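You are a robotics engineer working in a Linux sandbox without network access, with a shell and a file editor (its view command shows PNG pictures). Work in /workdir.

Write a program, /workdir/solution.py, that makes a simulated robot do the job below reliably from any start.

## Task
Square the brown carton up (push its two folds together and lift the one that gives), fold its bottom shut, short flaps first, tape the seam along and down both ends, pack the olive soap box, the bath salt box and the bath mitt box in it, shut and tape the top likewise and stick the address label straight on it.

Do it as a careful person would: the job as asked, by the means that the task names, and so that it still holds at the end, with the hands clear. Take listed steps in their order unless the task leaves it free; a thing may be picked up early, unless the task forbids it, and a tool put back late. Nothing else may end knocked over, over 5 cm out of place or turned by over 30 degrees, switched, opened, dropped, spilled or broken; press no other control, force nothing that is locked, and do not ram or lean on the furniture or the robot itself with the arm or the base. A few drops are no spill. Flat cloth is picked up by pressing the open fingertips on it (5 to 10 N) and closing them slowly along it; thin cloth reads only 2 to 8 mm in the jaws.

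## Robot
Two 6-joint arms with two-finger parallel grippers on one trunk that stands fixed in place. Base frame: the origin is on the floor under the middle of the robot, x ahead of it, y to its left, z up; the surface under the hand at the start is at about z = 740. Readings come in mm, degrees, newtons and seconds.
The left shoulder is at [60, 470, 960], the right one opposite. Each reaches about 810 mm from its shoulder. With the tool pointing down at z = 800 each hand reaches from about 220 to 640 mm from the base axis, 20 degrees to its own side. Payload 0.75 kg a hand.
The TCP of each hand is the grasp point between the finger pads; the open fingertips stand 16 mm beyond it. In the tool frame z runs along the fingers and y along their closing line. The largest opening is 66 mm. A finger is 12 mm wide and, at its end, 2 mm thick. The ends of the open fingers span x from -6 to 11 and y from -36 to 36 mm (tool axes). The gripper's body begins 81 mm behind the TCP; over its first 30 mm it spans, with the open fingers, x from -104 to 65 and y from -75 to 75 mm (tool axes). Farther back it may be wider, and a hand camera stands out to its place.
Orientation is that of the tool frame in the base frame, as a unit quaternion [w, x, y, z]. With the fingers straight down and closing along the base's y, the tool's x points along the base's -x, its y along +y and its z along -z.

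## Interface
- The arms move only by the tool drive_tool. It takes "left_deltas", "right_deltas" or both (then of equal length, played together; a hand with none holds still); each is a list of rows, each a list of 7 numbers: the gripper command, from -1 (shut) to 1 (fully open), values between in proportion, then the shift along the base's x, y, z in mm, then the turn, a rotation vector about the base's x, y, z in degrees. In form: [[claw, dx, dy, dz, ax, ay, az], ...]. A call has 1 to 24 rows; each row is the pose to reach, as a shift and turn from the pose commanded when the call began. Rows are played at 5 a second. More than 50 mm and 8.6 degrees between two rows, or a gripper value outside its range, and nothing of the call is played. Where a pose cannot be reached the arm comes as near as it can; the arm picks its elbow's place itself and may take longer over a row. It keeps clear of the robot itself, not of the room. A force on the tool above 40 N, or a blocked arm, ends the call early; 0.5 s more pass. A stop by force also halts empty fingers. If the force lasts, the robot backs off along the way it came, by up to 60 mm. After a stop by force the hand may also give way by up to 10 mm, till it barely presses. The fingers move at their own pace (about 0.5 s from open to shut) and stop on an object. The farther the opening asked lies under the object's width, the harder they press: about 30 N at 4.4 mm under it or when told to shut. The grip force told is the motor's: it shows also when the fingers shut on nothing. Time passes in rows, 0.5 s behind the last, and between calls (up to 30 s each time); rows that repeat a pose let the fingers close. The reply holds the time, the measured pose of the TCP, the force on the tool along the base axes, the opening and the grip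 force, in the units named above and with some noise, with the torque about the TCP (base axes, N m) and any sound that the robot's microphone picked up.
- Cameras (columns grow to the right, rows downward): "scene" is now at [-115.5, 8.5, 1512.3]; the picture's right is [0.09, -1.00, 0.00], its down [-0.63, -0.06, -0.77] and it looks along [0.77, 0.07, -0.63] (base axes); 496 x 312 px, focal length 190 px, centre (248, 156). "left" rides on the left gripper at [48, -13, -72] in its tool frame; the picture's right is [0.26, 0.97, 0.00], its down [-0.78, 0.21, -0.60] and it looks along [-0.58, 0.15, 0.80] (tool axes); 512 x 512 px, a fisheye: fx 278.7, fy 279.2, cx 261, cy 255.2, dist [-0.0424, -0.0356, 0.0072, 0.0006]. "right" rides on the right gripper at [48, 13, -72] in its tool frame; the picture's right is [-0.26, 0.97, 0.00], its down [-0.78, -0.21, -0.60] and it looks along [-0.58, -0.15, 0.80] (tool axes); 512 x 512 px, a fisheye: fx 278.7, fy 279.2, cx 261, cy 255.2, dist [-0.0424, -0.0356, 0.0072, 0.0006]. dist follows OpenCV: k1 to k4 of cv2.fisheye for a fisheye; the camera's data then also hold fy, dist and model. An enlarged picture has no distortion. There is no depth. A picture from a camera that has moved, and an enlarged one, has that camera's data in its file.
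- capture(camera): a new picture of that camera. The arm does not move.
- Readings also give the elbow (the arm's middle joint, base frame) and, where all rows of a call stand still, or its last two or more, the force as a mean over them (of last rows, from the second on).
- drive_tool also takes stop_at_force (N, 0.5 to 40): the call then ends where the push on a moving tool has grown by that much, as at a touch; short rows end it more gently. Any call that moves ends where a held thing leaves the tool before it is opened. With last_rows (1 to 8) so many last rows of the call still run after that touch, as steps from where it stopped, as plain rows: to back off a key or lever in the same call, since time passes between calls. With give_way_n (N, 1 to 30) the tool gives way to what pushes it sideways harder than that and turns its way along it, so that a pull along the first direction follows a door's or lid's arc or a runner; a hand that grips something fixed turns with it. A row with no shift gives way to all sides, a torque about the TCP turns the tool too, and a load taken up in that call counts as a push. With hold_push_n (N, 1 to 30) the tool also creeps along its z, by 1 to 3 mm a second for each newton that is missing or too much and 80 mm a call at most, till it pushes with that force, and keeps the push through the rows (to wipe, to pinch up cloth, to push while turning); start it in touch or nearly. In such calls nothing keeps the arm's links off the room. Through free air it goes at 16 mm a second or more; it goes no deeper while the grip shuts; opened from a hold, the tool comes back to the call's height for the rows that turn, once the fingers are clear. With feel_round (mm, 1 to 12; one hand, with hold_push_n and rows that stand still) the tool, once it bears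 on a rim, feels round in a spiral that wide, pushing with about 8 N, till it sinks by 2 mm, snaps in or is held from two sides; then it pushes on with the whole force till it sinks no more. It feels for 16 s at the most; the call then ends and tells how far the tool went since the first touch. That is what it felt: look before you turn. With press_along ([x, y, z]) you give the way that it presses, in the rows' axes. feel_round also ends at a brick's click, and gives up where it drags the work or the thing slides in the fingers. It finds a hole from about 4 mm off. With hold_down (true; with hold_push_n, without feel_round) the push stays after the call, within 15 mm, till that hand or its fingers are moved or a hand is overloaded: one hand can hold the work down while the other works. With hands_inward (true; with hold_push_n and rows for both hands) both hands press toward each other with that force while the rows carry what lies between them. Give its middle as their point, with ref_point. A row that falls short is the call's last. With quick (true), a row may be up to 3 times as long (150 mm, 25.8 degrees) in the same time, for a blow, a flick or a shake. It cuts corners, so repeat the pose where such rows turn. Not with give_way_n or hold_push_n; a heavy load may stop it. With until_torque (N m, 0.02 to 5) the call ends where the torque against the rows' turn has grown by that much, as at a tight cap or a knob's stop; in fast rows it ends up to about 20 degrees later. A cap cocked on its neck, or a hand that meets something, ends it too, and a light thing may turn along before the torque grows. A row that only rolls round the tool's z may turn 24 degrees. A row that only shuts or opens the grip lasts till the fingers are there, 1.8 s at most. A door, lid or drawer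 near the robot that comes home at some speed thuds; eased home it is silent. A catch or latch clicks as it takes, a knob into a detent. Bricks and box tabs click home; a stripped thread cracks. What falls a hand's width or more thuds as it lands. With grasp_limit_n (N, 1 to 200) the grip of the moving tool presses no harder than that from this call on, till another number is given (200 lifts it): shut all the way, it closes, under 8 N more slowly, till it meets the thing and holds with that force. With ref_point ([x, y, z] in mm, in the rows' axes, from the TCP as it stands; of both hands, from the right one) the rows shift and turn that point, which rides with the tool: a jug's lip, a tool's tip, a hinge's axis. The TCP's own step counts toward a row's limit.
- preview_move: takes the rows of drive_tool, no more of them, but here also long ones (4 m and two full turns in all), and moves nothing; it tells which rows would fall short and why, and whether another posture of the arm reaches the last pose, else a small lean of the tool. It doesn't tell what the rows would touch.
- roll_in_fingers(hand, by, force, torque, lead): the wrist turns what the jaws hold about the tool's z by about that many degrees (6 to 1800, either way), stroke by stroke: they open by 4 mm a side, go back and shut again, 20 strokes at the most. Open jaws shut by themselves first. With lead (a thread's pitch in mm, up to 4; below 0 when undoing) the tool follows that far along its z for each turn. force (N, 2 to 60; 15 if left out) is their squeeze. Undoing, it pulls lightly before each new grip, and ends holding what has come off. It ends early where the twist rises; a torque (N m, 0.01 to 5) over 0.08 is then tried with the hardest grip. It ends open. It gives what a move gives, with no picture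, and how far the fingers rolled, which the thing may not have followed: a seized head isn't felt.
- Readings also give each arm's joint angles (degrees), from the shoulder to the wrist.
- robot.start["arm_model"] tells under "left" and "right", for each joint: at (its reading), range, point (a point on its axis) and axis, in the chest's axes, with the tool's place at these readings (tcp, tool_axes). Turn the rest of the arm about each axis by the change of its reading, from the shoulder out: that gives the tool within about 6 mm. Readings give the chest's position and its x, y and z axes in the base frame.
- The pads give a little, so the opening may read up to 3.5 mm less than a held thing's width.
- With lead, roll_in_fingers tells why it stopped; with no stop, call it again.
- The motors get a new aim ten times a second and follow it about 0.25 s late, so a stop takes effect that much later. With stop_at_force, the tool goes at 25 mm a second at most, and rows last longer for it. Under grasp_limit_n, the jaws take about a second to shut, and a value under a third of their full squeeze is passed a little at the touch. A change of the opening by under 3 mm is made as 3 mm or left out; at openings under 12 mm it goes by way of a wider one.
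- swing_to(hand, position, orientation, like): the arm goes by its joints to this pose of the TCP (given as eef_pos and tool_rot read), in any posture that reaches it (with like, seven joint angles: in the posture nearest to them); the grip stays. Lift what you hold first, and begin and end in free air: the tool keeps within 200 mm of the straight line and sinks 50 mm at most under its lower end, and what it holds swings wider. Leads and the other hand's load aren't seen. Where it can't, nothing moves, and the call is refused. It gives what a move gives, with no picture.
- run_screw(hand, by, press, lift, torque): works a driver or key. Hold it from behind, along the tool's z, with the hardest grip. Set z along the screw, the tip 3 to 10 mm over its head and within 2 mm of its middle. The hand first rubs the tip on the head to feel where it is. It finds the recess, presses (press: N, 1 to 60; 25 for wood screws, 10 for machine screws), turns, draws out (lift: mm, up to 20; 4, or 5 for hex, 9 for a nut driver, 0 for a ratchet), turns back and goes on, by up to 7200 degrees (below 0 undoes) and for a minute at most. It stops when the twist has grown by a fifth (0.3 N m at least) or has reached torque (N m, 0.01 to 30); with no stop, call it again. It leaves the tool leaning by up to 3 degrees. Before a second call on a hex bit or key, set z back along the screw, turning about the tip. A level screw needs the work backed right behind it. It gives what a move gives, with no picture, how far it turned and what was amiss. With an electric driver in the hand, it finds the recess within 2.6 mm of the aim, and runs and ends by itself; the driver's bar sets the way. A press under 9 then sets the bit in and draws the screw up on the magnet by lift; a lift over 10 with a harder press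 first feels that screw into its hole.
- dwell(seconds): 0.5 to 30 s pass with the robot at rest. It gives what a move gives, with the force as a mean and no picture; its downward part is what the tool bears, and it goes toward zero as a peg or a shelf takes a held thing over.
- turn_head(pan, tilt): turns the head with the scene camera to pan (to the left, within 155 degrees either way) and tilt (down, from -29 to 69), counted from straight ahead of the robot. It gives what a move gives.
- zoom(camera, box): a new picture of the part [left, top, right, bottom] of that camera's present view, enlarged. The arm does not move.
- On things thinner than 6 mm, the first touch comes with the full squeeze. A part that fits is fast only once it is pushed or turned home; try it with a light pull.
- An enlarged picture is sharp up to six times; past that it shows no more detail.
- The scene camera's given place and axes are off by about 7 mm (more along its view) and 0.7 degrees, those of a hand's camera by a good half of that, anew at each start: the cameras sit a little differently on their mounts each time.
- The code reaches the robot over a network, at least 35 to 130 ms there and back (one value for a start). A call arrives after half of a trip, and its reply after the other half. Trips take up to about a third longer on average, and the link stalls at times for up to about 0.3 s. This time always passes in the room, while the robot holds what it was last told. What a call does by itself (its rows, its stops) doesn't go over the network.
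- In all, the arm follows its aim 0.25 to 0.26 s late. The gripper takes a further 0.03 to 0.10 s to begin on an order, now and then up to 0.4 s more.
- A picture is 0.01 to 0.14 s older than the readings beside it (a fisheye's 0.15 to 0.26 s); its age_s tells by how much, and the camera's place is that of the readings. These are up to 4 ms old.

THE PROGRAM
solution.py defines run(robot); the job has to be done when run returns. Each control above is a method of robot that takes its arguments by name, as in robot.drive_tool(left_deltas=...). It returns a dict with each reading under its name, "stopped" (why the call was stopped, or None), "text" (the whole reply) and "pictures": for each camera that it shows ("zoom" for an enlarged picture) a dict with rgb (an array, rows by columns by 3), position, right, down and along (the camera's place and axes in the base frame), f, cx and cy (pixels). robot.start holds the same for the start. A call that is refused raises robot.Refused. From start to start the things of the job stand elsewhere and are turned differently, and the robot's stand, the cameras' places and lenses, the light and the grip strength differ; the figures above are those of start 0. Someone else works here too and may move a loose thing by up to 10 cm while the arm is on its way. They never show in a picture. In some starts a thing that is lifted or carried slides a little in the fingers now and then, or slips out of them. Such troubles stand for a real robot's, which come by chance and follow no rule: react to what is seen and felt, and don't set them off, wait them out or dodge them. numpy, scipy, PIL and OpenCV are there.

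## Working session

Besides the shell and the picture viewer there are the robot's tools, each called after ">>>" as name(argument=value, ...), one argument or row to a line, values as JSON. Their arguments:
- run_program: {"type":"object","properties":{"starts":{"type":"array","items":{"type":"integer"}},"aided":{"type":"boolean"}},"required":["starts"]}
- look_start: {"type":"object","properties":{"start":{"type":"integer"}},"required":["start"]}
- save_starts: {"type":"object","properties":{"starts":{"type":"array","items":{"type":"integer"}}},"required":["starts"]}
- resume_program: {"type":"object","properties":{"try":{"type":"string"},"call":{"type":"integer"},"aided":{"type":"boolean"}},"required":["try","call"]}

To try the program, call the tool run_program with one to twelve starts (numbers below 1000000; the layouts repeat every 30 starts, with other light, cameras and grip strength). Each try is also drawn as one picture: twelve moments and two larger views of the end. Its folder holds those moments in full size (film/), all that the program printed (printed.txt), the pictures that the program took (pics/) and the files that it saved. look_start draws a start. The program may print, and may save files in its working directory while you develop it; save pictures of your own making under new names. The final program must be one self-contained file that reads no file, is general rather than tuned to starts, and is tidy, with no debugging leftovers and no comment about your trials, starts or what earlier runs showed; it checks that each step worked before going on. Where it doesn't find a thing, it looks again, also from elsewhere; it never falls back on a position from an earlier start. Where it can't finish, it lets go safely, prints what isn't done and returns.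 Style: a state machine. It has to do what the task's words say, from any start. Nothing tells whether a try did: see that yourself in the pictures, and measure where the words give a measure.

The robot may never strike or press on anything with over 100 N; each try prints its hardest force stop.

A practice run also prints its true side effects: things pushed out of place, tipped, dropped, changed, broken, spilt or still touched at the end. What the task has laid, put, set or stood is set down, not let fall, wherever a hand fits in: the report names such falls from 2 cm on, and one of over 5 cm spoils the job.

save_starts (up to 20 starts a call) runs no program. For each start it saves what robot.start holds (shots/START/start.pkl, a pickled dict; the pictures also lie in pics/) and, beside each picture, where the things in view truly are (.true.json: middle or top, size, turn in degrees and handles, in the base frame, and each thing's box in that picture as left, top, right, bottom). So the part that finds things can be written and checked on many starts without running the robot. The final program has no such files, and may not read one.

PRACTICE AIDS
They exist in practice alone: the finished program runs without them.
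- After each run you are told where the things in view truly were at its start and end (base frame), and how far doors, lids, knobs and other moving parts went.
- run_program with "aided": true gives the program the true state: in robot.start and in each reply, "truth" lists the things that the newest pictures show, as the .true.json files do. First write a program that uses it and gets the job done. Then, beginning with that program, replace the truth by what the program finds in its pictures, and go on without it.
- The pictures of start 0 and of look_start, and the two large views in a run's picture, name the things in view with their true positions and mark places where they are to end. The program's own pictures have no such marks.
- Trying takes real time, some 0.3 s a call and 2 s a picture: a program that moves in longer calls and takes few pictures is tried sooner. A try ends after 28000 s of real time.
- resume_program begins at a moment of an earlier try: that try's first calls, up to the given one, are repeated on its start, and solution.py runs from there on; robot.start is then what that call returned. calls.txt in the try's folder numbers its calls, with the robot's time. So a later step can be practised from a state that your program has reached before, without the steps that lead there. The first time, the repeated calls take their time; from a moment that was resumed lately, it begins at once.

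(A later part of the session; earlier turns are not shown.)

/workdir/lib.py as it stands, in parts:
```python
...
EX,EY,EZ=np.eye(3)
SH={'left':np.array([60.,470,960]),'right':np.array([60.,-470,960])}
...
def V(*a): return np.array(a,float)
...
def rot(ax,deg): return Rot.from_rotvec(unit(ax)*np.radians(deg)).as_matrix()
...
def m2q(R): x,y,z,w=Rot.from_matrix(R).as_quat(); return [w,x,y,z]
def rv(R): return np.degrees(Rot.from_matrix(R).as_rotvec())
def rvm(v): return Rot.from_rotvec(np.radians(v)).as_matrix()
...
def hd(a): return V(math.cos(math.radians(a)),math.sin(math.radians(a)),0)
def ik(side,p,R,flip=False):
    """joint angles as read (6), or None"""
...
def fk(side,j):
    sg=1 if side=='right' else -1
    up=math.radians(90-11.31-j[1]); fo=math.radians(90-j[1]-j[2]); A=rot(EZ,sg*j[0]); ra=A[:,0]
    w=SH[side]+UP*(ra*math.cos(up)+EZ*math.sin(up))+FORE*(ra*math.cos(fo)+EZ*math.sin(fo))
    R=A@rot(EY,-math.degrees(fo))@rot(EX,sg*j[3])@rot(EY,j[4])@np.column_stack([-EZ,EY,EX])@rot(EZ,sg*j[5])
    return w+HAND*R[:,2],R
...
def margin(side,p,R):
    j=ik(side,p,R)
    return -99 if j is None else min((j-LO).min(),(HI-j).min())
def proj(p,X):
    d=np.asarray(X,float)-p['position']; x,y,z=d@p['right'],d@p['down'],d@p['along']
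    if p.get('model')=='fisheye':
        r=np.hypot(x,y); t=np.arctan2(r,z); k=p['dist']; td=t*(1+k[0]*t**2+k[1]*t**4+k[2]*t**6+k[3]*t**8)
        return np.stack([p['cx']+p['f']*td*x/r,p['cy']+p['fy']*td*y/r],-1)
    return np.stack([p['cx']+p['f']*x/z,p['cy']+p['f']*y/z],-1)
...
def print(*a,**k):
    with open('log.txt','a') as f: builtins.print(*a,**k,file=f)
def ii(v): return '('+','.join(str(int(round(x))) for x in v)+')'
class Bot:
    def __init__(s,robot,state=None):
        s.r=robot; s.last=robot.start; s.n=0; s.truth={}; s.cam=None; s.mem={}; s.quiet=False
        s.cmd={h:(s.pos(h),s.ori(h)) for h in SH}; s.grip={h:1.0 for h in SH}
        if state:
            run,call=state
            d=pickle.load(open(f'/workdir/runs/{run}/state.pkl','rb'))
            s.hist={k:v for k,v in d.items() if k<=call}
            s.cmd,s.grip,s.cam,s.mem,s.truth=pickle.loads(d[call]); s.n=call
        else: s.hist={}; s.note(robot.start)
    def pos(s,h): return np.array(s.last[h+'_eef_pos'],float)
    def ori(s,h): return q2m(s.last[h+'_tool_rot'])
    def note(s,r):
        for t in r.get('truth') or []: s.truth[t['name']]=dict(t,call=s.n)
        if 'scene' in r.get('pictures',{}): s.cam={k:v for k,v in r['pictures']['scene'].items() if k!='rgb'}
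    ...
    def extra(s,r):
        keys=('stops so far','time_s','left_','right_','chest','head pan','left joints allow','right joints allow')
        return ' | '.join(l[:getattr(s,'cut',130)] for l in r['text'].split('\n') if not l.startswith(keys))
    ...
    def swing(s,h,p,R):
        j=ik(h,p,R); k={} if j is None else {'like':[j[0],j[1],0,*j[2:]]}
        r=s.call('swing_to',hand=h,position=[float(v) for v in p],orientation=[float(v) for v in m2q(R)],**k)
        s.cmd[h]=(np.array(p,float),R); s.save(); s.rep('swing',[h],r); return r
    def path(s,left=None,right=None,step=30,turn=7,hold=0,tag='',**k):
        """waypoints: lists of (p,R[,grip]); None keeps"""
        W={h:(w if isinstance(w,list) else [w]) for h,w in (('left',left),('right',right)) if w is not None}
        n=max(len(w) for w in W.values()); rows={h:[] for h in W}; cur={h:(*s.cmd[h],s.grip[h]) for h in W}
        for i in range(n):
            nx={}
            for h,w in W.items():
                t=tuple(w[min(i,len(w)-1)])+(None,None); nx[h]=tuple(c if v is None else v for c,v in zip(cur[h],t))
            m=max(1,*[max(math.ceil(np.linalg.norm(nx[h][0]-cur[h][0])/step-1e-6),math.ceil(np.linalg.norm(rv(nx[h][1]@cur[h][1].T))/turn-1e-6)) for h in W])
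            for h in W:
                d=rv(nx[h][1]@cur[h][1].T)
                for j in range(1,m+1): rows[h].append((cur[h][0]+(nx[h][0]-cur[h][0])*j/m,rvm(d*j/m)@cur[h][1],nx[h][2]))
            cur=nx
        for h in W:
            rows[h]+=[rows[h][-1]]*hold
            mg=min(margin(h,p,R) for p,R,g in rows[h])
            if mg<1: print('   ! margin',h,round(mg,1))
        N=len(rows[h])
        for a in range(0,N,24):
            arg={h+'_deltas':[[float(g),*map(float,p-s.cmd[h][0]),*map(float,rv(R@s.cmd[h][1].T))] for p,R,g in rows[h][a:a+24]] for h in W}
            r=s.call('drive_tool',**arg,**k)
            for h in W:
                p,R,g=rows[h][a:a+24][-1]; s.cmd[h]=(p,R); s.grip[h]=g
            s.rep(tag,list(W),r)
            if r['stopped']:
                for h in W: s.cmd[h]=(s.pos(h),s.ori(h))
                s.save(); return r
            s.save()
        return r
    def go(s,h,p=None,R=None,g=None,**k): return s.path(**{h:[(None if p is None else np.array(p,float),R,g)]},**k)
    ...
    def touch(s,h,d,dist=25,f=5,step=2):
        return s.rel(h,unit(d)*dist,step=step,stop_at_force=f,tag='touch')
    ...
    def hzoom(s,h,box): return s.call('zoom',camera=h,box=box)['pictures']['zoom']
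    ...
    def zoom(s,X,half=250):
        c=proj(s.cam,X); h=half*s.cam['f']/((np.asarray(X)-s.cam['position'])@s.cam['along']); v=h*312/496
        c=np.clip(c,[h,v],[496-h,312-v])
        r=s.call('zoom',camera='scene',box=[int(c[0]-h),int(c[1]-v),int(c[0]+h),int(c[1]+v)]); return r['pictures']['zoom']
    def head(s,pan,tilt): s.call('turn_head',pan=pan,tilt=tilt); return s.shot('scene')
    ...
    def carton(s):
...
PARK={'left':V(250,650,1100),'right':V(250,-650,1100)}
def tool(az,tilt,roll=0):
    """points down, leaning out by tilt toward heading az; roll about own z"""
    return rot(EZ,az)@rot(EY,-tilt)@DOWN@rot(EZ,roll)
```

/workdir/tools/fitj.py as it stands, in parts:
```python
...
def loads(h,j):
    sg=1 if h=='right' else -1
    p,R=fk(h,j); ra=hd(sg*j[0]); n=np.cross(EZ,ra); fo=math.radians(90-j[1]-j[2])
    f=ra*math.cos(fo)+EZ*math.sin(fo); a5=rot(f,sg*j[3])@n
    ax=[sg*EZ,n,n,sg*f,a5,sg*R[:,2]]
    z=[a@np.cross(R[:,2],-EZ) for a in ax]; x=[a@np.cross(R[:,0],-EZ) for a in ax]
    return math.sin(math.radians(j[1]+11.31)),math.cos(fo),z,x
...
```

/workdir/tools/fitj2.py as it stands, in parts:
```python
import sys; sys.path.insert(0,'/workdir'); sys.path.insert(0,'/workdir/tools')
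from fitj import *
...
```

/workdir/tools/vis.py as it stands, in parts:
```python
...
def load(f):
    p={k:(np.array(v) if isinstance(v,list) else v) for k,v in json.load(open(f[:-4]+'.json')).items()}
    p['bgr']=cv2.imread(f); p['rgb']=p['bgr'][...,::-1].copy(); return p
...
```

```bash
cd /workdir && cat > lib2.py <<'E'
from lib import *
def droop(h,j):
    """gravity sag and friction of the joints, degrees"""
    sg=1 if h=='right' else -1
    p,R=fk(h,j); ra=hd(sg*j[0]); n=np.cross(EZ,ra); fo=math.radians(90-j[1]-j[2])
    f=ra*math.cos(fo)+EZ*math.sin(fo); a5=rot(f,sg*j[3])@n
    ax=np.array([n,sg*f,a5,sg*R[:,2]]); z=ax@np.cross(R[:,2],-EZ); x=ax@np.cross(R[:,0],-EZ)
    u=math.sin(math.radians(j[1]+11.31)); c=math.cos(fo)
    g=V(0,-0.168+0.948*u+0.78*c+0.132*z[0],0.168+0.228*c+0.138*z[0],-0.03+0.468*z[1]-0.048*x[1],-0.017+0.14*z[2]-0.077*x[2],-0.02-0.17*x[3])
    return g,V(0.13,0.216+0.519*abs(g[1]),0.42,0.15+0.19*abs(g[3]),0.23,0.14)
class Bot2(Bot):
    def __init__(s,robot,state=None):
        s.want={}; s.lean={}; s.trim={}
        s.r=robot; s.last=robot.start; s.n=0; s.truth={}; s.cam=None; s.mem={}; s.quiet=False; s.cut=130
        s.cmd={h:(s.pos(h),s.ori(h)) for h in SH}; s.grip={h:1.0 for h in SH}
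        for h in SH: s.want[h]=s.cmd[h]; s.lean[h]=np.zeros(6); s.trim[h]=np.zeros(6)
        if state:
            run,call=state
            import glob
            d=pickle.load(open(glob.glob(f'/workdir/runs/{run}*/state.pkl')[0],'rb'))
            s.hist={k:v for k,v in d.items() if k<=call}
            s.cmd,s.grip,s.cam,s.mem,s.truth,s.want,s.lean,s.trim=pickle.loads(d[call]); s.n=call
        else: s.hist={}; s.note(robot.start)
    def save(s):
        s.hist[s.n]=pickle.dumps((s.cmd,s.grip,s.cam,s.mem,s.truth,s.want,s.lean,s.trim)); pickle.dump(s.hist,open('state.pkl','wb'))
    def rep(s,tag,hands,r):
        if s.quiet and not r['stopped'] and not s.extra(r): return
        o=f"[{s.n}] {tag}"
        for h in hands:
            e=s.pos(h)-s.want[h][0]
            o+=f" {h[0].upper()} p{ii(s.pos(h))} e({e[0]:.1f},{e[1]:.1f},{e[2]:.1f}) F{ii(r[h+'_force'])} w{r[h+'_width']:.0f}"
        print(o,s.extra(r))
    def q(s,h): return ik(h,s.pos(h),s.ori(h))
    def swing(s,h,p,R):
        j=ik(h,p,R); q0=s.q(h); g,f=droop(h,j)
        s.lean[h]=np.sign(j-q0) if q0 is not None else np.zeros(6); s.trim[h]=np.zeros(6)
        c=fk(h,j-g+0.9*f*s.lean[h])
        r=s.call('swing_to',hand=h,position=[float(v) for v in c[0]],orientation=[float(v) for v in m2q(c[1])],like=[j[0],j[1],0,*j[2:]])
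        s.cmd[h]=c; s.want[h]=(np.array(p,float),R); s.save(); s.rep('swing',[h],r); return r
    def path(s,left=None,right=None,step=28,turn=6,hold=0,tag='',**k):
        W={h:(w if isinstance(w,list) else [w]) for h,w in (('left',left),('right',right)) if w is not None}
        n=max(len(w) for w in W.values()); rows={h:[] for h in W}; cur={h:(*s.want[h],s.grip[h]) for h in W}
        for i in range(n):
            nx={}
            for h,w in W.items():
                t=tuple(w[min(i,len(w)-1)])+(None,None); nx[h]=tuple(c if v is None else v for c,v in zip(cur[h],t))
            m=max(1,*[max(math.ceil(np.linalg.norm(nx[h][0]-cur[h][0])/step-1e-6),math.ceil(np.linalg.norm(rv(nx[h][1]@cur[h][1].T))/turn-1e-6)) for h in W])
            for h in W:
                d=rv(nx[h][1]@cur[h][1].T)
                for j in range(1,m+1): rows[h].append((cur[h][0]+(nx[h][0]-cur[h][0])*j/m,rvm(d*j/m)@cur[h][1],nx[h][2]))
            cur=nx
        C={h:[] for h in W}
        for h in W:
            rows[h]+=[rows[h][-1]]*hold
            mg=min(margin(h,p,R) for p,R,g in rows[h])
            if mg<1: print('   ! margin',h,round(mg,1))
            q0=ik(h,*s.want[h]); lean=s.lean[h]
            for p,R,gr in rows[h]:
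                q=ik(h,p,R)
                if q is None: raise RuntimeError(f'unreachable {h} {p}')
                if q0 is not None: lean=np.clip(lean+(q-q0)/0.08,-1,1)
                q0=q; g,f=droop(h,q); C[h].append((*fk(h,q-g+0.9*f*lean+s.trim[h]),gr,lean))
        N=len(rows[h])
        for a in range(0,N,24):
            arg={h+'_deltas':[[float(g),*map(float,p-s.cmd[h][0]),*map(float,rv(R@s.cmd[h][1].T))] for p,R,g,l in C[h][a:a+24]] for h in W}
            r=s.call('drive_tool',**arg,**k); e=min(a+24,N)-1
            if r['stopped']:
                import re
                m=re.search(r'stopped in row (\d+)',r['text']); e=min(a+int(m.group(1))-1,e) if m else e
            for h in W:
                p,R,g,l=C[h][e]; s.cmd[h]=(p,R); s.grip[h]=g; s.lean[h]=l; s.want[h]=rows[h][e][:2]
            s.rep(tag,list(W),r)
            if r['stopped']:
                for h in W:
                    q=s.q(h); g,f=droop(h,q); s.want[h]=(s.pos(h),s.ori(h))
                    if 'now the measured' in r['text']: s.cmd[h]=s.want[h]
                s.save(); return r
            s.save()
        return r
    def rel(s,h,d=(0,0,0),a=(0,0,0),g=None,**k): return s.go(h,s.want[h][0]+np.array(d,float),rvm(a)@s.want[h][1],g,**k)
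    def settle(s,*hands,tol=1.0,n=4):
        for i in range(n):
            todo=[h for h in hands if np.linalg.norm(s.pos(h)-s.want[h][0])>tol]
            if not todo: break
            for h in todo:
                e=ik(h,*s.want[h])-s.q(h); g,f=droop(h,s.q(h))
                for j in range(6):
                    if abs(e[j])<0.05: continue
                    if e[j]*s.lean[h][j]>0 and abs(s.lean[h][j])>0.5: s.trim[h][j]+=e[j]
                    else: s.lean[h][j]=np.sign(e[j])*0.8
            s.path(**{h:[(None,None)] for h in todo},tag='settle')
E
cat > solution.py <<'E'
import sys; sys.path.insert(0,'/workdir')
from lib2 import *
def run(robot):
    b=Bot2(robot); b.cut=600
    for h in SH: b.swing(h,PARK[h],tool(0,0))
    b.head(0,52)
    t=b.truth['brown carton']; C=V(*t['centre']); yaw=t['yaw']; u=hd(yaw); v=hd(yaw+90); C[2]=740
    b.mem.update(C=C,yaw=yaw); print(C,yaw)
    b.zoom(C+70*u,260)
    # left: one finger as a wedge under the back flap
    for tl in (40,50,60):
      for az in (0,-30,-60):
        R=tool(yaw+90+az,tl,90); p=C+70*u-130*v+V(0,0,40); print(tl,az,margin('left',p,R),ik('left',p,R),margin('right',p,R))
    R=tool(yaw+90,0,0); p=C+70*u-140*v
    b.swing('left',p+V(0,0,150),R)
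    b.go('left',p+V(0,0,35),g=-1); b.settle('left')
    b.touch('left',-EZ); b.rel('left',(0,0,20)); b.settle('left')
    rng=np.random.default_rng(0); p0=b.want['left'][0]
    for i in range(6):
        b.go('left',p0+rng.uniform(-20,20,3)+V(0,0,30)); b.settle('left')
E
python3 - <<'E'
import json,glob
for s in (6,):
    f=sorted(glob.glob(f'/workdir/shots/{s}/pics/*scene.true.json'))[0]
    d=json.load(open(f))
    for t in d if isinstance(d,list) else d.get('things',d):
        print({k:v for k,v in t.items() if k!='box'})
E
```

```text
{'name': 'brown carton', 'centre': [372.0, 64.0, 742.0], 'size': [200.0, 96.0, 4.0], 'yaw': -96.0, 'tilt': 0, 'foot_top_z': [740.0, 743.0]}
{'name': 'olive soap box', 'centre': [434.0, 440.0, 776.0], 'size': [85.0, 36.0, 56.0], 'yaw': -156.0, 'tilt': 0, 'foot_top_z': [748.0, 804.0]}
{'name': 'brown carton inside', 'top': [330.0, 68.0, 813.0], 'size': [188.0, 128.0], 'yaw': -96.0}
{'name': 'bath salt box', 'centre': [430.0, 353.0, 781.0], 'size': [70.0, 42.0, 66.0], 'yaw': -156.0, 'tilt': 0, 'foot_top_z': [748.0, 814.0]}
{'name': 'bath mitt box', 'centre': [494.0, 296.0, 779.0], 'size': [100.0, 30.0, 62.0], 'yaw': -156.0, 'tilt': 0, 'foot_top_z': [748.0, 810.0]}
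{'name': 'address label', 'centre': [432.0, -455.0, 815.0], 'size': [60.0, 90.0, 0.0], 'yaw': -90.0, 'tilt': 0, 'foot_top_z': [814.0, 816.0]}
{'name': 'brown carton back wall', 'centre': [358.0, -75.0, 751.0], 'moves': 'turns', 'axis': [-1.0, 0.1, 0.0], 'pivot': [349.0, -174.0, 749.0], 'now': 178.0, 'shut_open': [90.0, 0.0]}
{'name': 'brown carton back bottom flap', 'centre': [275.0, -67.0, 751.0], 'handles': [[245.0, -96.0, 751.0]], 'moves': 'turns', 'axis': [-0.1, -1.0, 0.0], 'pivot': [310.0, -70.0, 751.0], 'now': 0.0, 'shut_open': [90.0, 0.0]}
{'name': 'brown carton back top flap', 'centre': [442.0, -83.0, 751.0], 'handles': [[469.0, -86.0, 751.0]], 'moves': 'turns', 'axis': [0.1, 1.0, 0.0], 'pivot': [406.0, -79.0, 751.0], 'now': 0.0, 'shut_open': [90.0, 0.0]}
{'name': 'brown carton left wall', 'centre': [375.0, 94.0, 748.0], 'moves': 'turns', 'axis': [-1.0, 0.1, 0.0], 'pivot': [368.0, 25.0, 749.0], 'now': 2.0, 'shut_open': [90.0, 0.0]}
{'name': 'brown carton front bottom flap', 'centre': [288.0, 72.0, 742.0], 'handles': [[264.0, 107.0, 742.0]], 'moves': 'turns', 'axis': [0.1, 1.0, 0.0], 'pivot': [324.0, 69.0, 742.0], 'now': 0.0, 'shut_open': [90.0, 0.0]}
{'name': 'brown carton left bottom flap', 'centre': [295.0, 102.0, 748.0], 'handles': [[266.0, 82.0, 749.0]], 'moves': 'turns', 'axis': [-0.1, -0.99, 0.03], 'pivot': [331.0, 99.0, 748.0], 'now': 0.0, 'shut_open': [90.0, 0.0]}
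{'name': 'brown carton front top flap', 'centre': [455.0, 56.0, 742.0], 'handles': [[482.0, 54.0, 742.0]], 'moves': 'turns', 'axis': [-0.1, -1.0, 0.0], 'pivot': [420.0, 60.0, 742.0], 'now': 0.0, 'shut_open': [90.0, 0.0]}
{'name': 'brown carton left top flap', 'centre': [454.0, 87.0, 748.0], 'handles': [[481.0, 84.0, 748.0]], 'moves': 'turns', 'axis': [0.1, 0.99, -0.03], 'pivot': [419.0, 90.0, 748.0], 'now': 0.0, 'shut_open': [90.0, 0.0]}
{'name': 'gift board', 'centre': [448.0, 361.0, 744.0], 'size': [180.0, 220.0, 8.0], 'yaw': -156.0, 'tilt': 0, 'foot_top_z': [740.0, 748.0]}
{'name': 'red tape gun', 'centre': [420.0, -310.0, 769.0], 'size': [307.0, 125.0, 58.0], 'yaw': 0.0, 'tilt': 0, 'foot_top_z': [740.0, 798.0], 'handles': [[326.0, -327.0, 769.0]]}
```

>>> run_program(
  starts=[6],
  aided=true,
)

```text
start 6: the program ran to its end; ended at 37 s after 38 calls; force stops 0; side effects: none; picture: runs/013_start6/film.png
truly, at the start (base frame, mm): brown carton middle [372.0, 64.0, 742.0], turned -96.0 degrees; olive soap box middle [434.0, 440.0, 776.0], turned -156.0 degrees; brown carton inside top [330.0, 68.0, 813.0], turned -96.0 degrees; bath salt box middle [430.0, 353.0, 781.0], turned -156.0 degrees; bath mitt box middle [494.0, 296.0, 779.0], turned -156.0 degrees; address label middle [432.0, -455.0, 815.0], turned -90.0 degrees; brown carton back wall middle [358.0, -75.0, 751.0], turned to 178.0 degrees (shut 90.0, open 0.0); brown carton back bottom flap middle [275.0, -67.0, 751.0], turned to 0.0 degrees (shut 90.0, open 0.0); brown carton back top flap middle [442.0, -83.0, 751.0], turned to 0.0 degrees (shut 90.0, open 0.0); brown carton left wall middle [375.0, 94.0, 748.0], turned to 2.0 degrees (shut 90.0, open 0.0);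 brown carton front bottom flap middle [288.0, 72.0, 742.0], turned to 0.0 degrees (shut 90.0, open 0.0); brown carton left bottom flap middle [295.0, 102.0, 748.0], turned to 0.0 degrees (shut 90.0, open 0.0); brown carton front top flap middle [455.0, 56.0, 742.0], turned to 0.0 degrees (shut 90.0, open 0.0); brown carton left top flap middle [454.0, 87.0, 748.0], turned to 0.0 degrees (shut 90.0, open 0.0); gift board middle [448.0, 361.0, 744.0], turned -156.0 degrees; red tape gun middle [420.0, -310.0, 769.0], turned 0.0 degrees
truly, at the end (base frame, mm): brown carton middle [372.0, 64.0, 742.0], turned -96.0 degrees; olive soap box middle [434.0, 440.0, 776.0], turned -156.0 degrees; brown carton inside top [330.0, 68.0, 813.0], turned -96.0 degrees; bath salt box middle [430.0, 353.0, 781.0], turned -156.0 degrees; bath mitt box middle [494.0, 296.0, 779.0], turned -156.0 degrees; address label middle [432.0, -455.0, 815.0], turned -90.0 degrees; brown carton front bottom flap middle [288.0, 72.0, 742.0], turned to 0.0 degrees (shut 90.0, open 0.0); brown carton back bottom flap middle [275.0, -67.0, 751.0], turned to 0.0 degrees (shut 90.0, open 0.0); brown carton left bottom flap middle [295.0, 102.0, 748.0], turned to 0.0 degrees (shut 90.0, open 0.0); brown carton right bottom flap middle [276.0, -97.0, 744.0], turned to -0.0 degrees (shut 90.0, open 0.0); brown carton back wall middle [358.0, -75.0, 751.0], turned to 178.0 degrees (shut 90.0, open 0.0); brown carton left wall middle [375.0, 94.0, 748.0], turned to 2.0 degrees (shut 90.0, open 0.0); brown carton right wall middle [355.0, -105.0, 744.0], turned to 2.0 degrees (shut 90.0, open 0.0); brown carton front top flap middle [455.0, 56.0, 742.0], turned to 0.0 degrees (shut 90.0, open 0.0); brown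 carton left top flap middle [454.0, 87.0, 748.0], turned to 0.0 degrees (shut 90.0, open 0.0); brown carton back top flap middle [442.0, -83.0, 751.0], turned to 0.0 degrees (shut 90.0, open 0.0)
truly, parts that move: brown carton back wall turns from 90 (shut) to 0 (open) degrees: 178 at the start, 178 to 178 on the way, 178 at the end; brown carton back bottom flap turns from 90 (shut) to 0 (open) degrees: 0 at the start, 0 to 0 on the way, 0 at the end; brown carton back top flap turns from 90 (shut) to 0 (open) degrees: 0 at the start, 0 to 0 on the way, 0 at the end; brown carton left wall turns from 90 (shut) to 0 (open) degrees: 2 at the start, 2 to 2 on the way, 2 at the end; brown carton front bottom flap turns from 90 (shut) to 0 (open) degrees: 0 at the start, 0 to 0 on the way, 0 at the end; brown carton left bottom flap turns from 90 (shut) to 0 (open) degrees: 0 at the start, 0 to 0 on the way, 0 at the end; brown carton front top flap turns from 90 (shut) to 0 (open) degrees: 0 at the start, 0 to 0 on the way, 0 at the end; brown carton left top flap turns from 90 (shut) to 0 (open) degrees: 0 at the start, 0 to 0 on the way, 0 at the end
```

```bash
cd /workdir && R=$(ls -dt runs/*/ | head -1); cat $R/log.txt; cat $R/printed.txt | tail -5
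```

```text
[1] swing L p(250,649,1099) e(0.3,-0.8,-1.0) F(2,0,-5) w66 
[2] swing R p(251,-650,1100) e(0.7,0.3,0.3) F(7,-4,4) w66 
[372.  64. 740.] -96.0
40 0 29.14872048860871 [ 83.9  40.9  94.8 -55.1  50.1  27. ] 22.636135162008856
40 -30 36.158942612180276 [ 79.5  33.8 110.2 -80.6  26.7  25.6] 11.074087387348527
40 -60 15.244945258410866 [  70.3   30.9  116.7 -159.8    8.1   73.3] -99
50 0 26.306187373480064 [ 87.   43.7  95.5 -66.5  55.6  38.5] 19.817859879871108
50 -30 34.046923701591645 [  82.1   36.   113.8 -103.8   34.6   50.3] 5.037385135610307
50 -60 3.5173404937276587 [  70.7   32.8  121.8 -171.5   24.8   85.3] -99
60 0 22.4557717381061 [ 89.6  47.5  95.1 -75.3  62.9  47.3] 15.7271926027651
60 -30 30.369684901330025 [  84.4   39.6  115.8 -116.    46.1   64.5] -2.04913455005952
60 -60 1.4265587734197709 [  70.9   36.7  125.  -173.6   41.8   87.7] -99
[6] swing L p(225,10,890) e(-0.3,0.6,-0.1) F(-4,11,0) w66 
[7]  L p(225,7,776) e(-0.1,-1.6,1.5) F(0,-2,2) w0 
[8] settle L p(225,10,773) e(-0.8,1.0,-2.0) F(0,-2,2) w0 
[9] settle L p(225,11,774) e(-0.5,1.7,-1.0) F(-2,2,-5) w0 
[10] settle L p(225,10,774) e(-0.1,0.5,-0.8) F(1,-2,-4) w0 
[11] touch L p(226,8,774) e(0.5,-0.6,2.7) F(-2,3,0) w0 stopped in row 2 (left hand): the force on the tool changed by as much as was asked; the commanded pose now lies on the row's line, as far along as the tool got
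[12]  L p(226,8,800) e(0.4,-0.6,5.9) F(1,-2,-6) w0 
[13] settle L p(226,8,799) e(-0.1,-0.4,4.7) F(2,-5,0) w0 
[14] settle L p(226,9,797) e(0.3,0.5,3.4) F(0,1,3) w0 
[15] settle L p(226,10,793) e(-0.3,1.1,-0.7) F(-3,9,1) w0 
[16] settle L p(227,8,794) e(0.7,-0.9,0.1) F(1,-3,-2) w0 
[17]  L p(230,0,803) e(-0.9,1.3,-2.5) F(-4,11,2) w0 
[18] settle L p(232,0,805) e(0.9,0.4,-0.6) F(0,1,-4) w0 
[19] settle L p(233,0,805) e(1.9,0.3,-0.6) F(3,-7,-3) w0 
[20] settle L p(233,0,805) e(1.5,0.3,-0.4) F(2,-7,-4) w0 
[21] settle L p(232,-1,806) e(0.3,0.2,-0.0) F(4,-8,-4) w0 
[22]  L p(205,20,841) e(-1.4,-0.9,0.5) F(4,-10,-4) w0 
[23] settle L p(204,22,841) e(-2.5,0.9,0.6) F(-1,7,0) w0 
[24] settle L p(206,21,842) e(-0.5,-0.1,1.4) F(-1,8,2) w0 
[25] settle L p(207,20,841) e(0.0,-0.9,0.3) F(-3,9,1) w0 
[26]  L p(231,18,825) e(0.7,0.3,-0.5) F(-4,10,2) w0 
[27]  L p(244,21,805) e(0.2,0.4,1.3) F(2,-1,4) w0 
[28] settle L p(243,21,804) e(-0.1,0.4,-0.2) F(0,-2,4) w0 
[29]  L p(238,-9,829) e(-2.2,1.0,-3.7) F(-4,11,1) w0 
[30] settle L p(239,-12,834) e(-1.1,-2.1,0.4) F(-1,3,-4) w0 
[31] settle L p(241,-12,834) e(0.4,-1.6,0.8) F(2,-7,-2) w0 
[32] settle L p(241,-12,833) e(0.8,-1.5,0.0) F(4,-13,-2) w0 
[33] settle L p(241,-10,832) e(0.7,0.1,-1.5) F(4,-14,-3) w0 
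[34]  L p(214,23,828) e(0.9,0.3,2.0) F(4,-12,-2) w0 
[35] settle L p(214,24,828) e(0.6,1.4,1.9) F(-2,5,0) w0 
[36] settle L p(214,23,827) e(0.8,0.2,1.5) F(-3,9,1) w0 
[37] settle L p(212,22,826) e(-0.9,-0.5,-0.1) F(-4,10,1) w0 
[38] settle L p(212,22,826) e(-0.8,-0.5,-0.1) F(2,-5,-3) w0 
```

```bash
cd /workdir && cat tools/vis.py && ls shots/3/pics && cat > tools/maps.py <<'E'
import sys; sys.path.insert(0,'/workdir'); sys.path.insert(0,'/workdir/tools')
from vis import *
import json,glob,cv2,numpy as np
from builtins import print
out=[]
for s in map(int,sys.argv[1:]):
    f=sorted(glob.glob(f'/workdir/shots/{s}/pics/*scene.png'))[0]; p=load(f)
    d=json.load(open(f.replace('.png','.true.json'))); d=d if isinstance(d,list) else d['things']
    X,Y=np.meshgrid(np.arange(950,100,-3.),np.arange(800,-800,-3.),indexing='ij')
    uv=proj(p,np.stack([X,Y,X*0+740],-1)).astype(np.float32)
    im=cv2.remap(p['rgb'],uv[...,0],uv[...,1],cv2.INTER_CUBIC)[...,::-1].copy()
    px=lambda q:(int((800-q[1])/3),int((950-q[0])/3))
    for x in (200,400,600): cv2.line(im,px((x,800)),px((x,760)),(0,255,255),1)
    for t in d:
        if 'size' in t and 'centre' in t:
            a=hd(t['yaw']); b=hd(t['yaw']+90); c=V(*t['centre']); L,W=t['size'][:2]
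            if t['name']=='brown carton': c=c+70*a; L,W=340,236
            cv2.polylines(im,[np.array([px(c+i*a*L/2+j*b*W/2) for i,j in((1,1),(1,-1),(-1,-1),(-1,1))])],True,(0,255,0),1)
    for y in (470,-470): cv2.circle(im,px((60,y)),200,(255,128,0),1)
    cv2.putText(im,str(s),(5,20),0,0.7,(0,255,255),2); out.append(im)
while len(out)%3: out.append(out[0]*0)
cv2.imwrite('/workdir/v/a.png',np.vstack([np.hstack(out[i:i+3]) for i in range(0,len(out),3)]))
E
python3 tools/maps.py 0 1 2 3 4 5 6 7 8 9 10 11 12 13 14 && cp v/a.png v/b.png && python3 tools/maps.py 15 16 17 18 19 20 21 22 23 24 25 26 27 28 29
```

```text
import sys; sys.path.insert(0,'/workdir')
from lib import *
import cv2,json
from builtins import print
def load(f):
    p={k:(np.array(v) if isinstance(v,list) else v) for k,v in json.load(open(f[:-4]+'.json')).items()}
    p['bgr']=cv2.imread(f); p['rgb']=p['bgr'][...,::-1].copy(); return p
def rect(p,O,a,b,w,h,res=0.4,grid=20):
    """plane through O; picture right=a, up=b"""
    xs=np.arange(-w/2,w/2,res); ys=np.arange(h/2,-h/2,-res); X,Y=np.meshgrid(xs,ys)
    uv=proj(p,O+X[...,None]*a+Y[...,None]*b).astype(np.float32)-0.5
    im=cv2.remap(p['bgr'],uv[...,0],uv[...,1],cv2.INTER_CUBIC); o=im.copy()
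    if grid:
        for x in np.arange(-(w//2//grid)*grid,w/2,grid):
            c=int((x+w/2)/res); cv2.line(o,(c,0),(c,len(ys)),(255,255,0),1); cv2.putText(im,str(int(x)),(c+1,len(ys)-4),0,0.35,(0,255,255))
        for y in np.arange(-(h//2//grid)*grid,h/2,grid):
            r=int((h/2-y)/res); cv2.line(o,(0,r),(len(xs),r),(255,255,0),1); cv2.putText(im,str(int(y)),(1,r-2),0,0.35,(0,255,255))
        im=cv2.addWeighted(im,0.75,o,0.25,0)
    return im
000_left.json
000_left.png
000_left.true.json
000_right.json
000_right.png
000_right.true.json
000_scene.json
000_scene.png
000_scene.true.json
```

View /workdir/v/b.png

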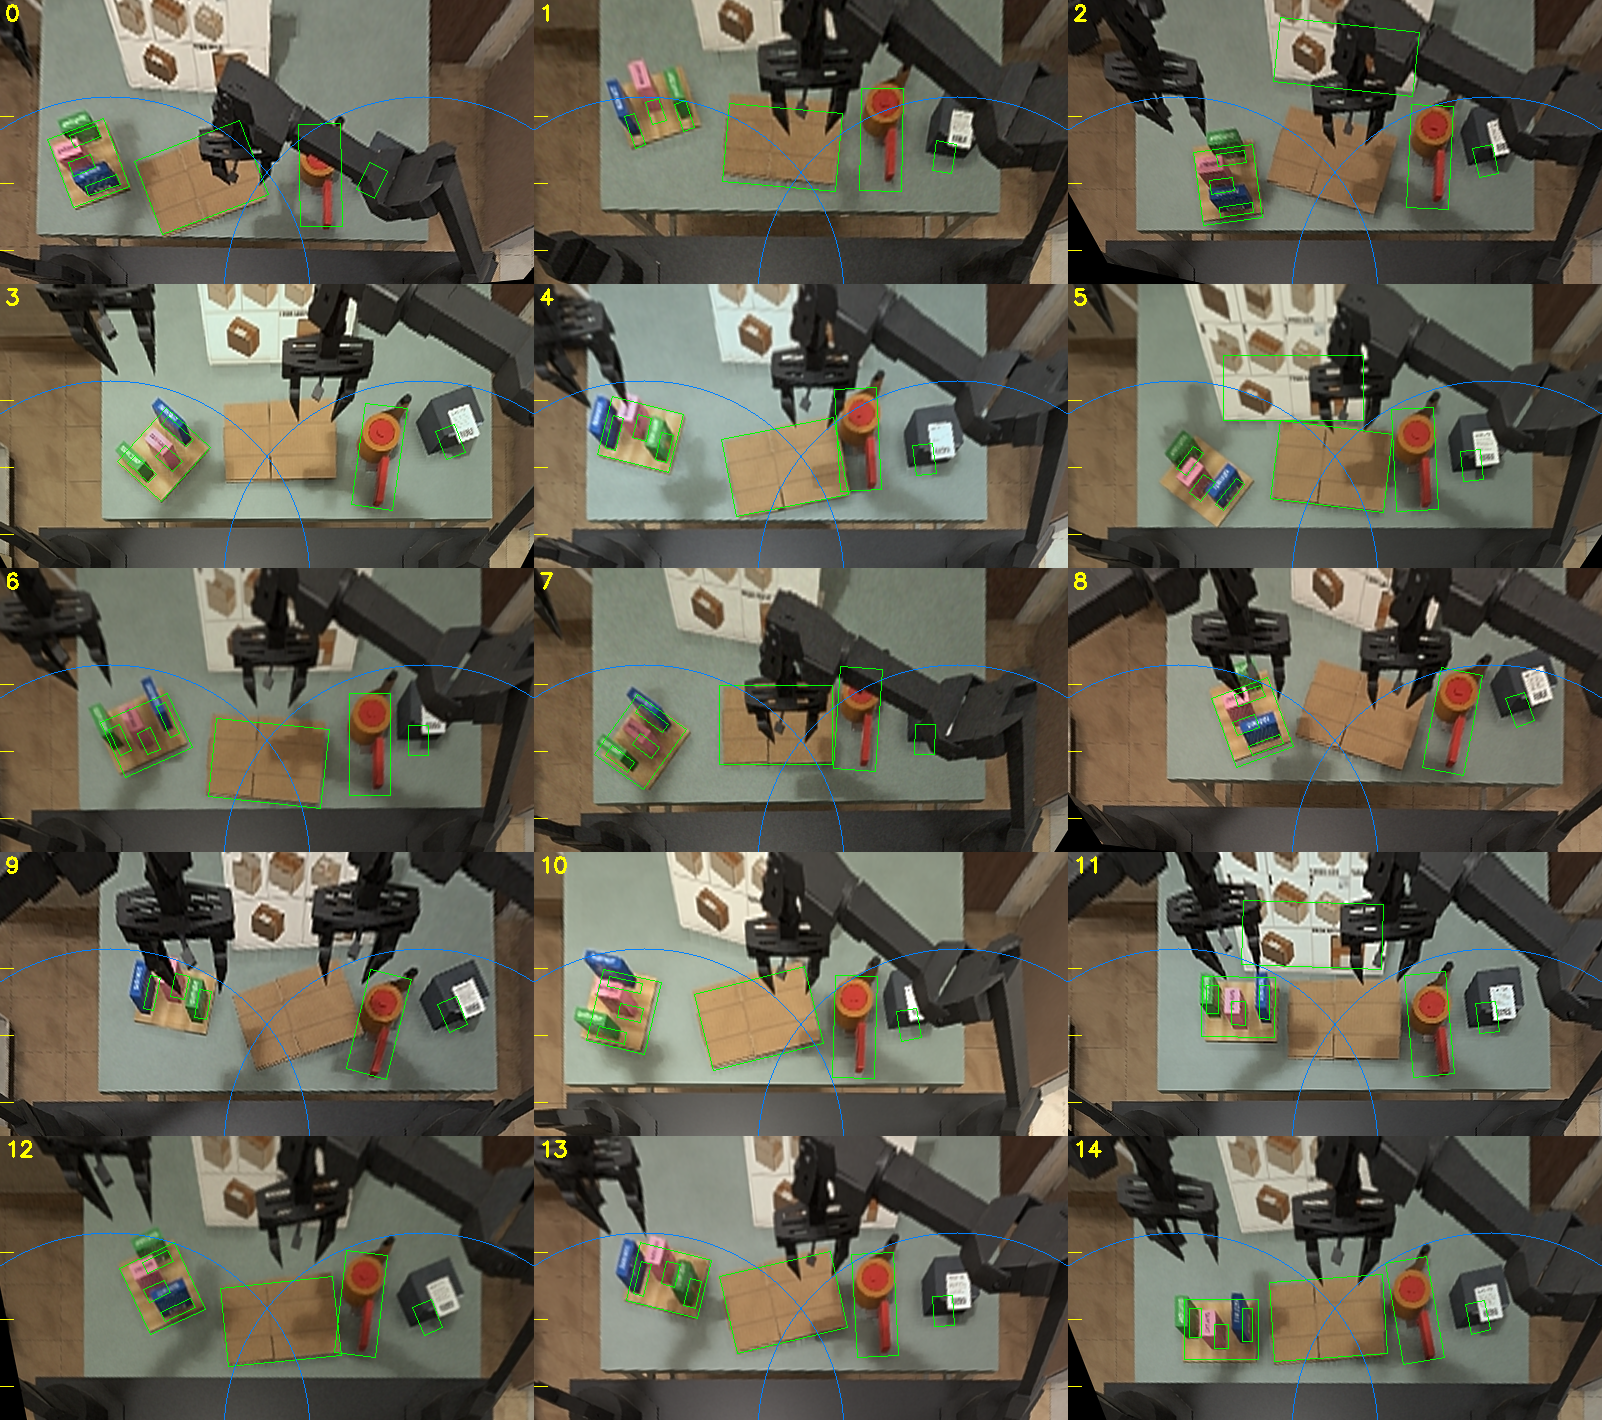

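View /workdir/v/a.png

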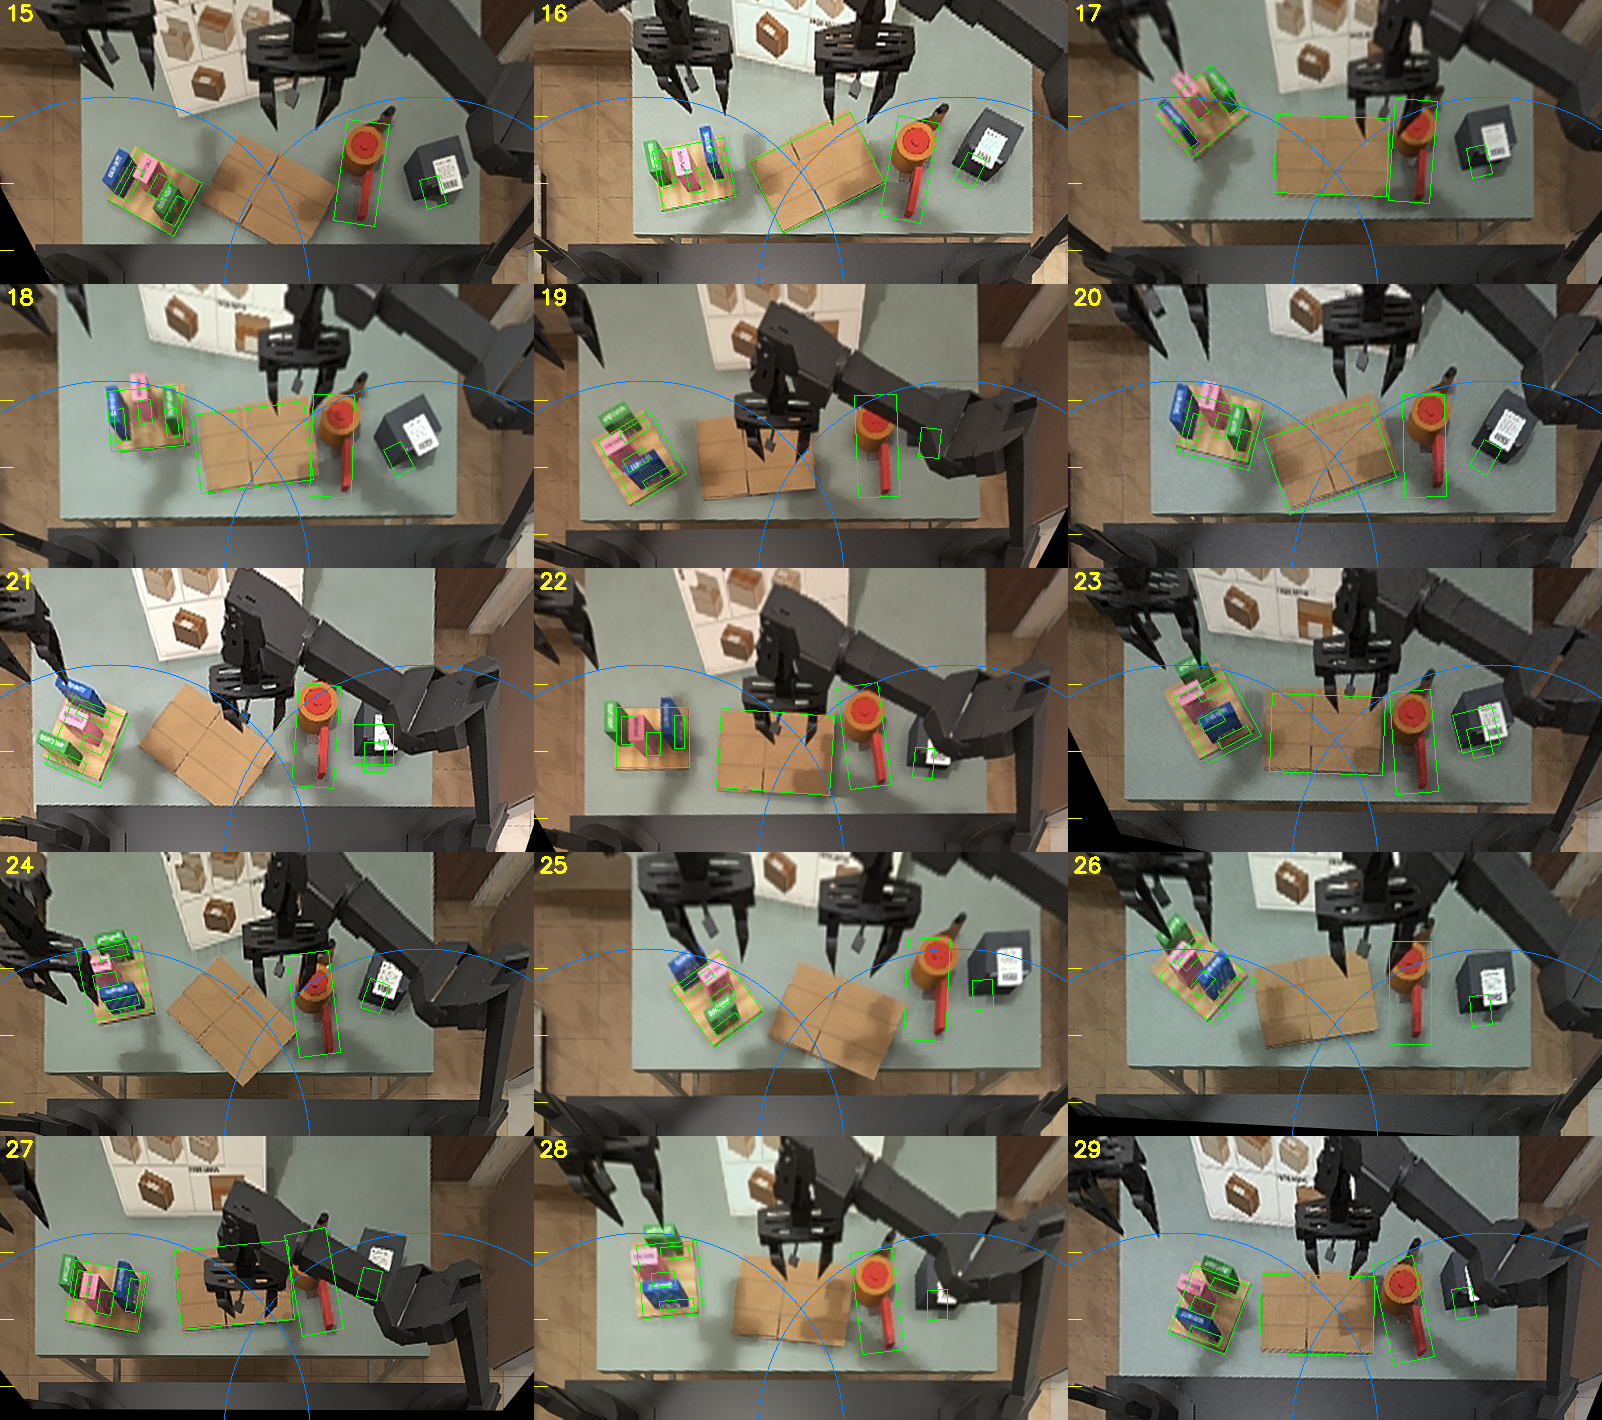

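```bash
cd /workdir && cat >> lib2.py <<'E'
def jac(h,j):
    """6x6: TCP shift (mm) and turn (deg) per degree of each joint"""
    p,R=fk(h,j); J=np.zeros((6,6))
    for k in range(6):
        d=np.zeros(6); d[k]=0.01; p2,R2=fk(h,j+d); J[:3,k]=(p2-p)/0.01; J[3:,k]=rv(R2@R.T)/0.01
    return J
E
cat > tools/fitk.py <<'E'
import sys; sys.path.insert(0,'/workdir')
from lib2 import *
from builtins import print
np.set_printoptions(precision=2)
for run in ('6','1','8'):
  d=pickle.load(open(f'runs/012_start{run}/data.pkl','rb'))
  for h in SH:
    A=[];B=[]
    for blk,i,o,st in d:
        c,m,jr,F,T=o[h]; J=jac(h,m)
        tau=J[:3].T@np.array(F)*180/np.pi/1000+J[3:].T@np.array(T)
        A.append(np.radians(m-c-droop(h,m)[0])); B.append(tau)
    A=np.array(A);B=np.array(B)
    print(run,h,[(round(np.polyfit(A[:,k],B[:,k],1)[0]),round(np.corrcoef(A[:,k],B[:,k])[0,1],2),round(B[:,k].std(),2)) for k in range(6)])
E
python3 tools/fitk.py | sed 's/np.float64//g'
```

```text
6 left [(41, (0.15), (0.91)), (63, (0.68), (1.01)), (163, (0.77), (1.58)), (26, (0.24), (0.41)), (-11, (-0.04), (1.25)), (1, (0.13), (0.03))]
6 right [(11, (0.06), (0.62)), (83, (0.8), (1.02)), (156, (0.81), (1.41)), (8, (0.1), (0.42)), (74, (0.36), (0.9)), (1, (0.09), (0.05))]
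1 left [(25, (0.08), (0.88)), (66, (0.75), (0.87)), (151, (0.83), (1.47)), (12, (0.1), (0.46)), (40, (0.15), (1.08)), (0, (-0.0), (0.04))]
1 right [(10, (0.03), (0.84)), (76, (0.79), (1.0)), (160, (0.82), (1.41)), (11, (0.11), (0.44)), (8, (0.04), (0.99)), (2, (0.24), (0.04))]
8 left [(56, (0.22), (0.7)), (76, (0.8), (1.03)), (141, (0.76), (1.29)), (13, (0.16), (0.36)), (51, (0.25), (0.95)), (2, (0.18), (0.04))]
8 right [(48, (0.24), (0.67)), (67, (0.68), (1.14)), (70, (0.45), (1.43)), (8, (0.12), (0.3)), (23, (0.13), (1.11)), (2, (0.17), (0.05))]
```

```bash
cd /workdir && cat runs/011_start6/solution.py; cat > solution.py <<'E'
import sys; sys.path.insert(0,'/workdir')
from lib2 import *
def run(robot):
    b=Bot2(robot,('013',4)); b.cut=200
    C=b.mem['C']; yaw=b.mem['yaw']; u=hd(yaw); v=hd(yaw+90)
    b.zoom(C+70*u,260)
    T=30; R={'left':tool(yaw,T,-90),'right':tool(yaw+180,T,90)}; sg={'left':1,'right':-1}
    F={'left':C-100*u-20*v,'right':C+240*u-20*v}; Z={'left':3.7,'right':8.6}
    s,c=math.sin(math.radians(T)),math.cos(math.radians(T))
    tcp=lambda h,gap,z:F[h]-sg[h]*u*(gap+16*s+2*c)+EZ*(z+16*c-2*s)
    for h in SH: b.swing(h,tcp(h,14,150),R[h])
    b.path(**{h:(tcp(h,14,12),None,-1) for h in SH}); b.settle(*SH,tol=2)
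    b.path(**{h:(tcp(h,14,-3),None) for h in SH},step=4,hold=1)
    dz={h:b.pos(h)[2]-tcp(h,0,4*s)[2] for h in SH}; print(dz); b.mem['dz']=dz
    b.path(**{h:(tcp(h,14,Z[h]+dz[h]+2),None) for h in SH},step=4); b.settle(*SH,tol=1)
    b.path(**{h:(tcp(h,4,Z[h]+dz[h]),None) for h in SH},step=3); b.settle(*SH,tol=.7,n=6)
    for g in (1,-2,-6,-12,-20,-30):
        b.path(**{h:(tcp(h,g,Z[h]+dz[h]),None) for h in SH},step=3); b.carton(); print(b.ang())
        for h in SH: print('   ',h,np.round(b.q(h)-ik(h,*b.cmd[h])-droop(h,b.q(h))[0],2).tolist(),np.round(jac(h,b.q(h)).T@V(*(V(*b.last[h+'_force'])*0.0573),*b.last[h+'_torque']),1))
    b.hzoom('left',[180,200,340,360]); b.hzoom('right',[180,200,340,360])
    for z in (4,8,14):
        b.go('right',tcp('right',g,Z['right']+dz['right']+z),step=3);  b.carton(); print(b.ang())
    b.zoom(C+70*u,260)
E
```

```text
import sys; sys.path.insert(0,'/workdir')
from lib import *
def run(robot):
    b=Bot(robot,('008_start6',4))
    t=b.truth['brown carton']; C=V(*t['centre'][:2],740); u=hd(t['yaw']); v=np.cross(EZ,u)
    R={'left':tool(t['yaw'],30,-90),'right':tool(t['yaw']+180,30,90)}
    P={'left':C-u*112-16*R['left'][:,2],'right':C+u*252-16*R['right'][:,2]}
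    z0={}
    b.quiet=True
    for h in SH:
        print(ik(h,P[h],R[h]))
        b.swing(h,P[h]+EZ*90,R[h]); b.go(h,P[h]+EZ*20,R[h],-1,hold=2); b.settle(h,P[h]+EZ*15)
        b.touch(h,-EZ); z0[h]=b.pos(h)[2]; print(h,'touch',z0[h],P[h][2],b.last[h+'_force'])
        b.rel(h,EZ*10)
    b.mem['z0']=z0; b.shot('scene')
    for dl,dr in [(1.7,6.6),(1,8),(3,5)]:
        b.quiet=True
        for h,d in (('left',dl),('right',dr)): b.settle(h,V(*P[h][:2],z0[h]+d),tol=0.8,n=5)
        c0={h:b.cmd[h] for h in SH}
        b.quiet=False
        for s in (14,8,8,8,8,8):
            b.path(left=(b.cmd['left'][0]+u*s,None),right=(b.cmd['right'][0]-u*s,None),tag='in',step=4); 
            print('     h',b.pos('left')[2]-z0['left'],b.pos('right')[2]-z0['right'],b.ang())
            if b.ang()>6: break
        b.carton(); b.zoom(C+u*70,260)
        if b.ang()>6: return
        b.path(left=c0['left'],right=c0['right'])
```

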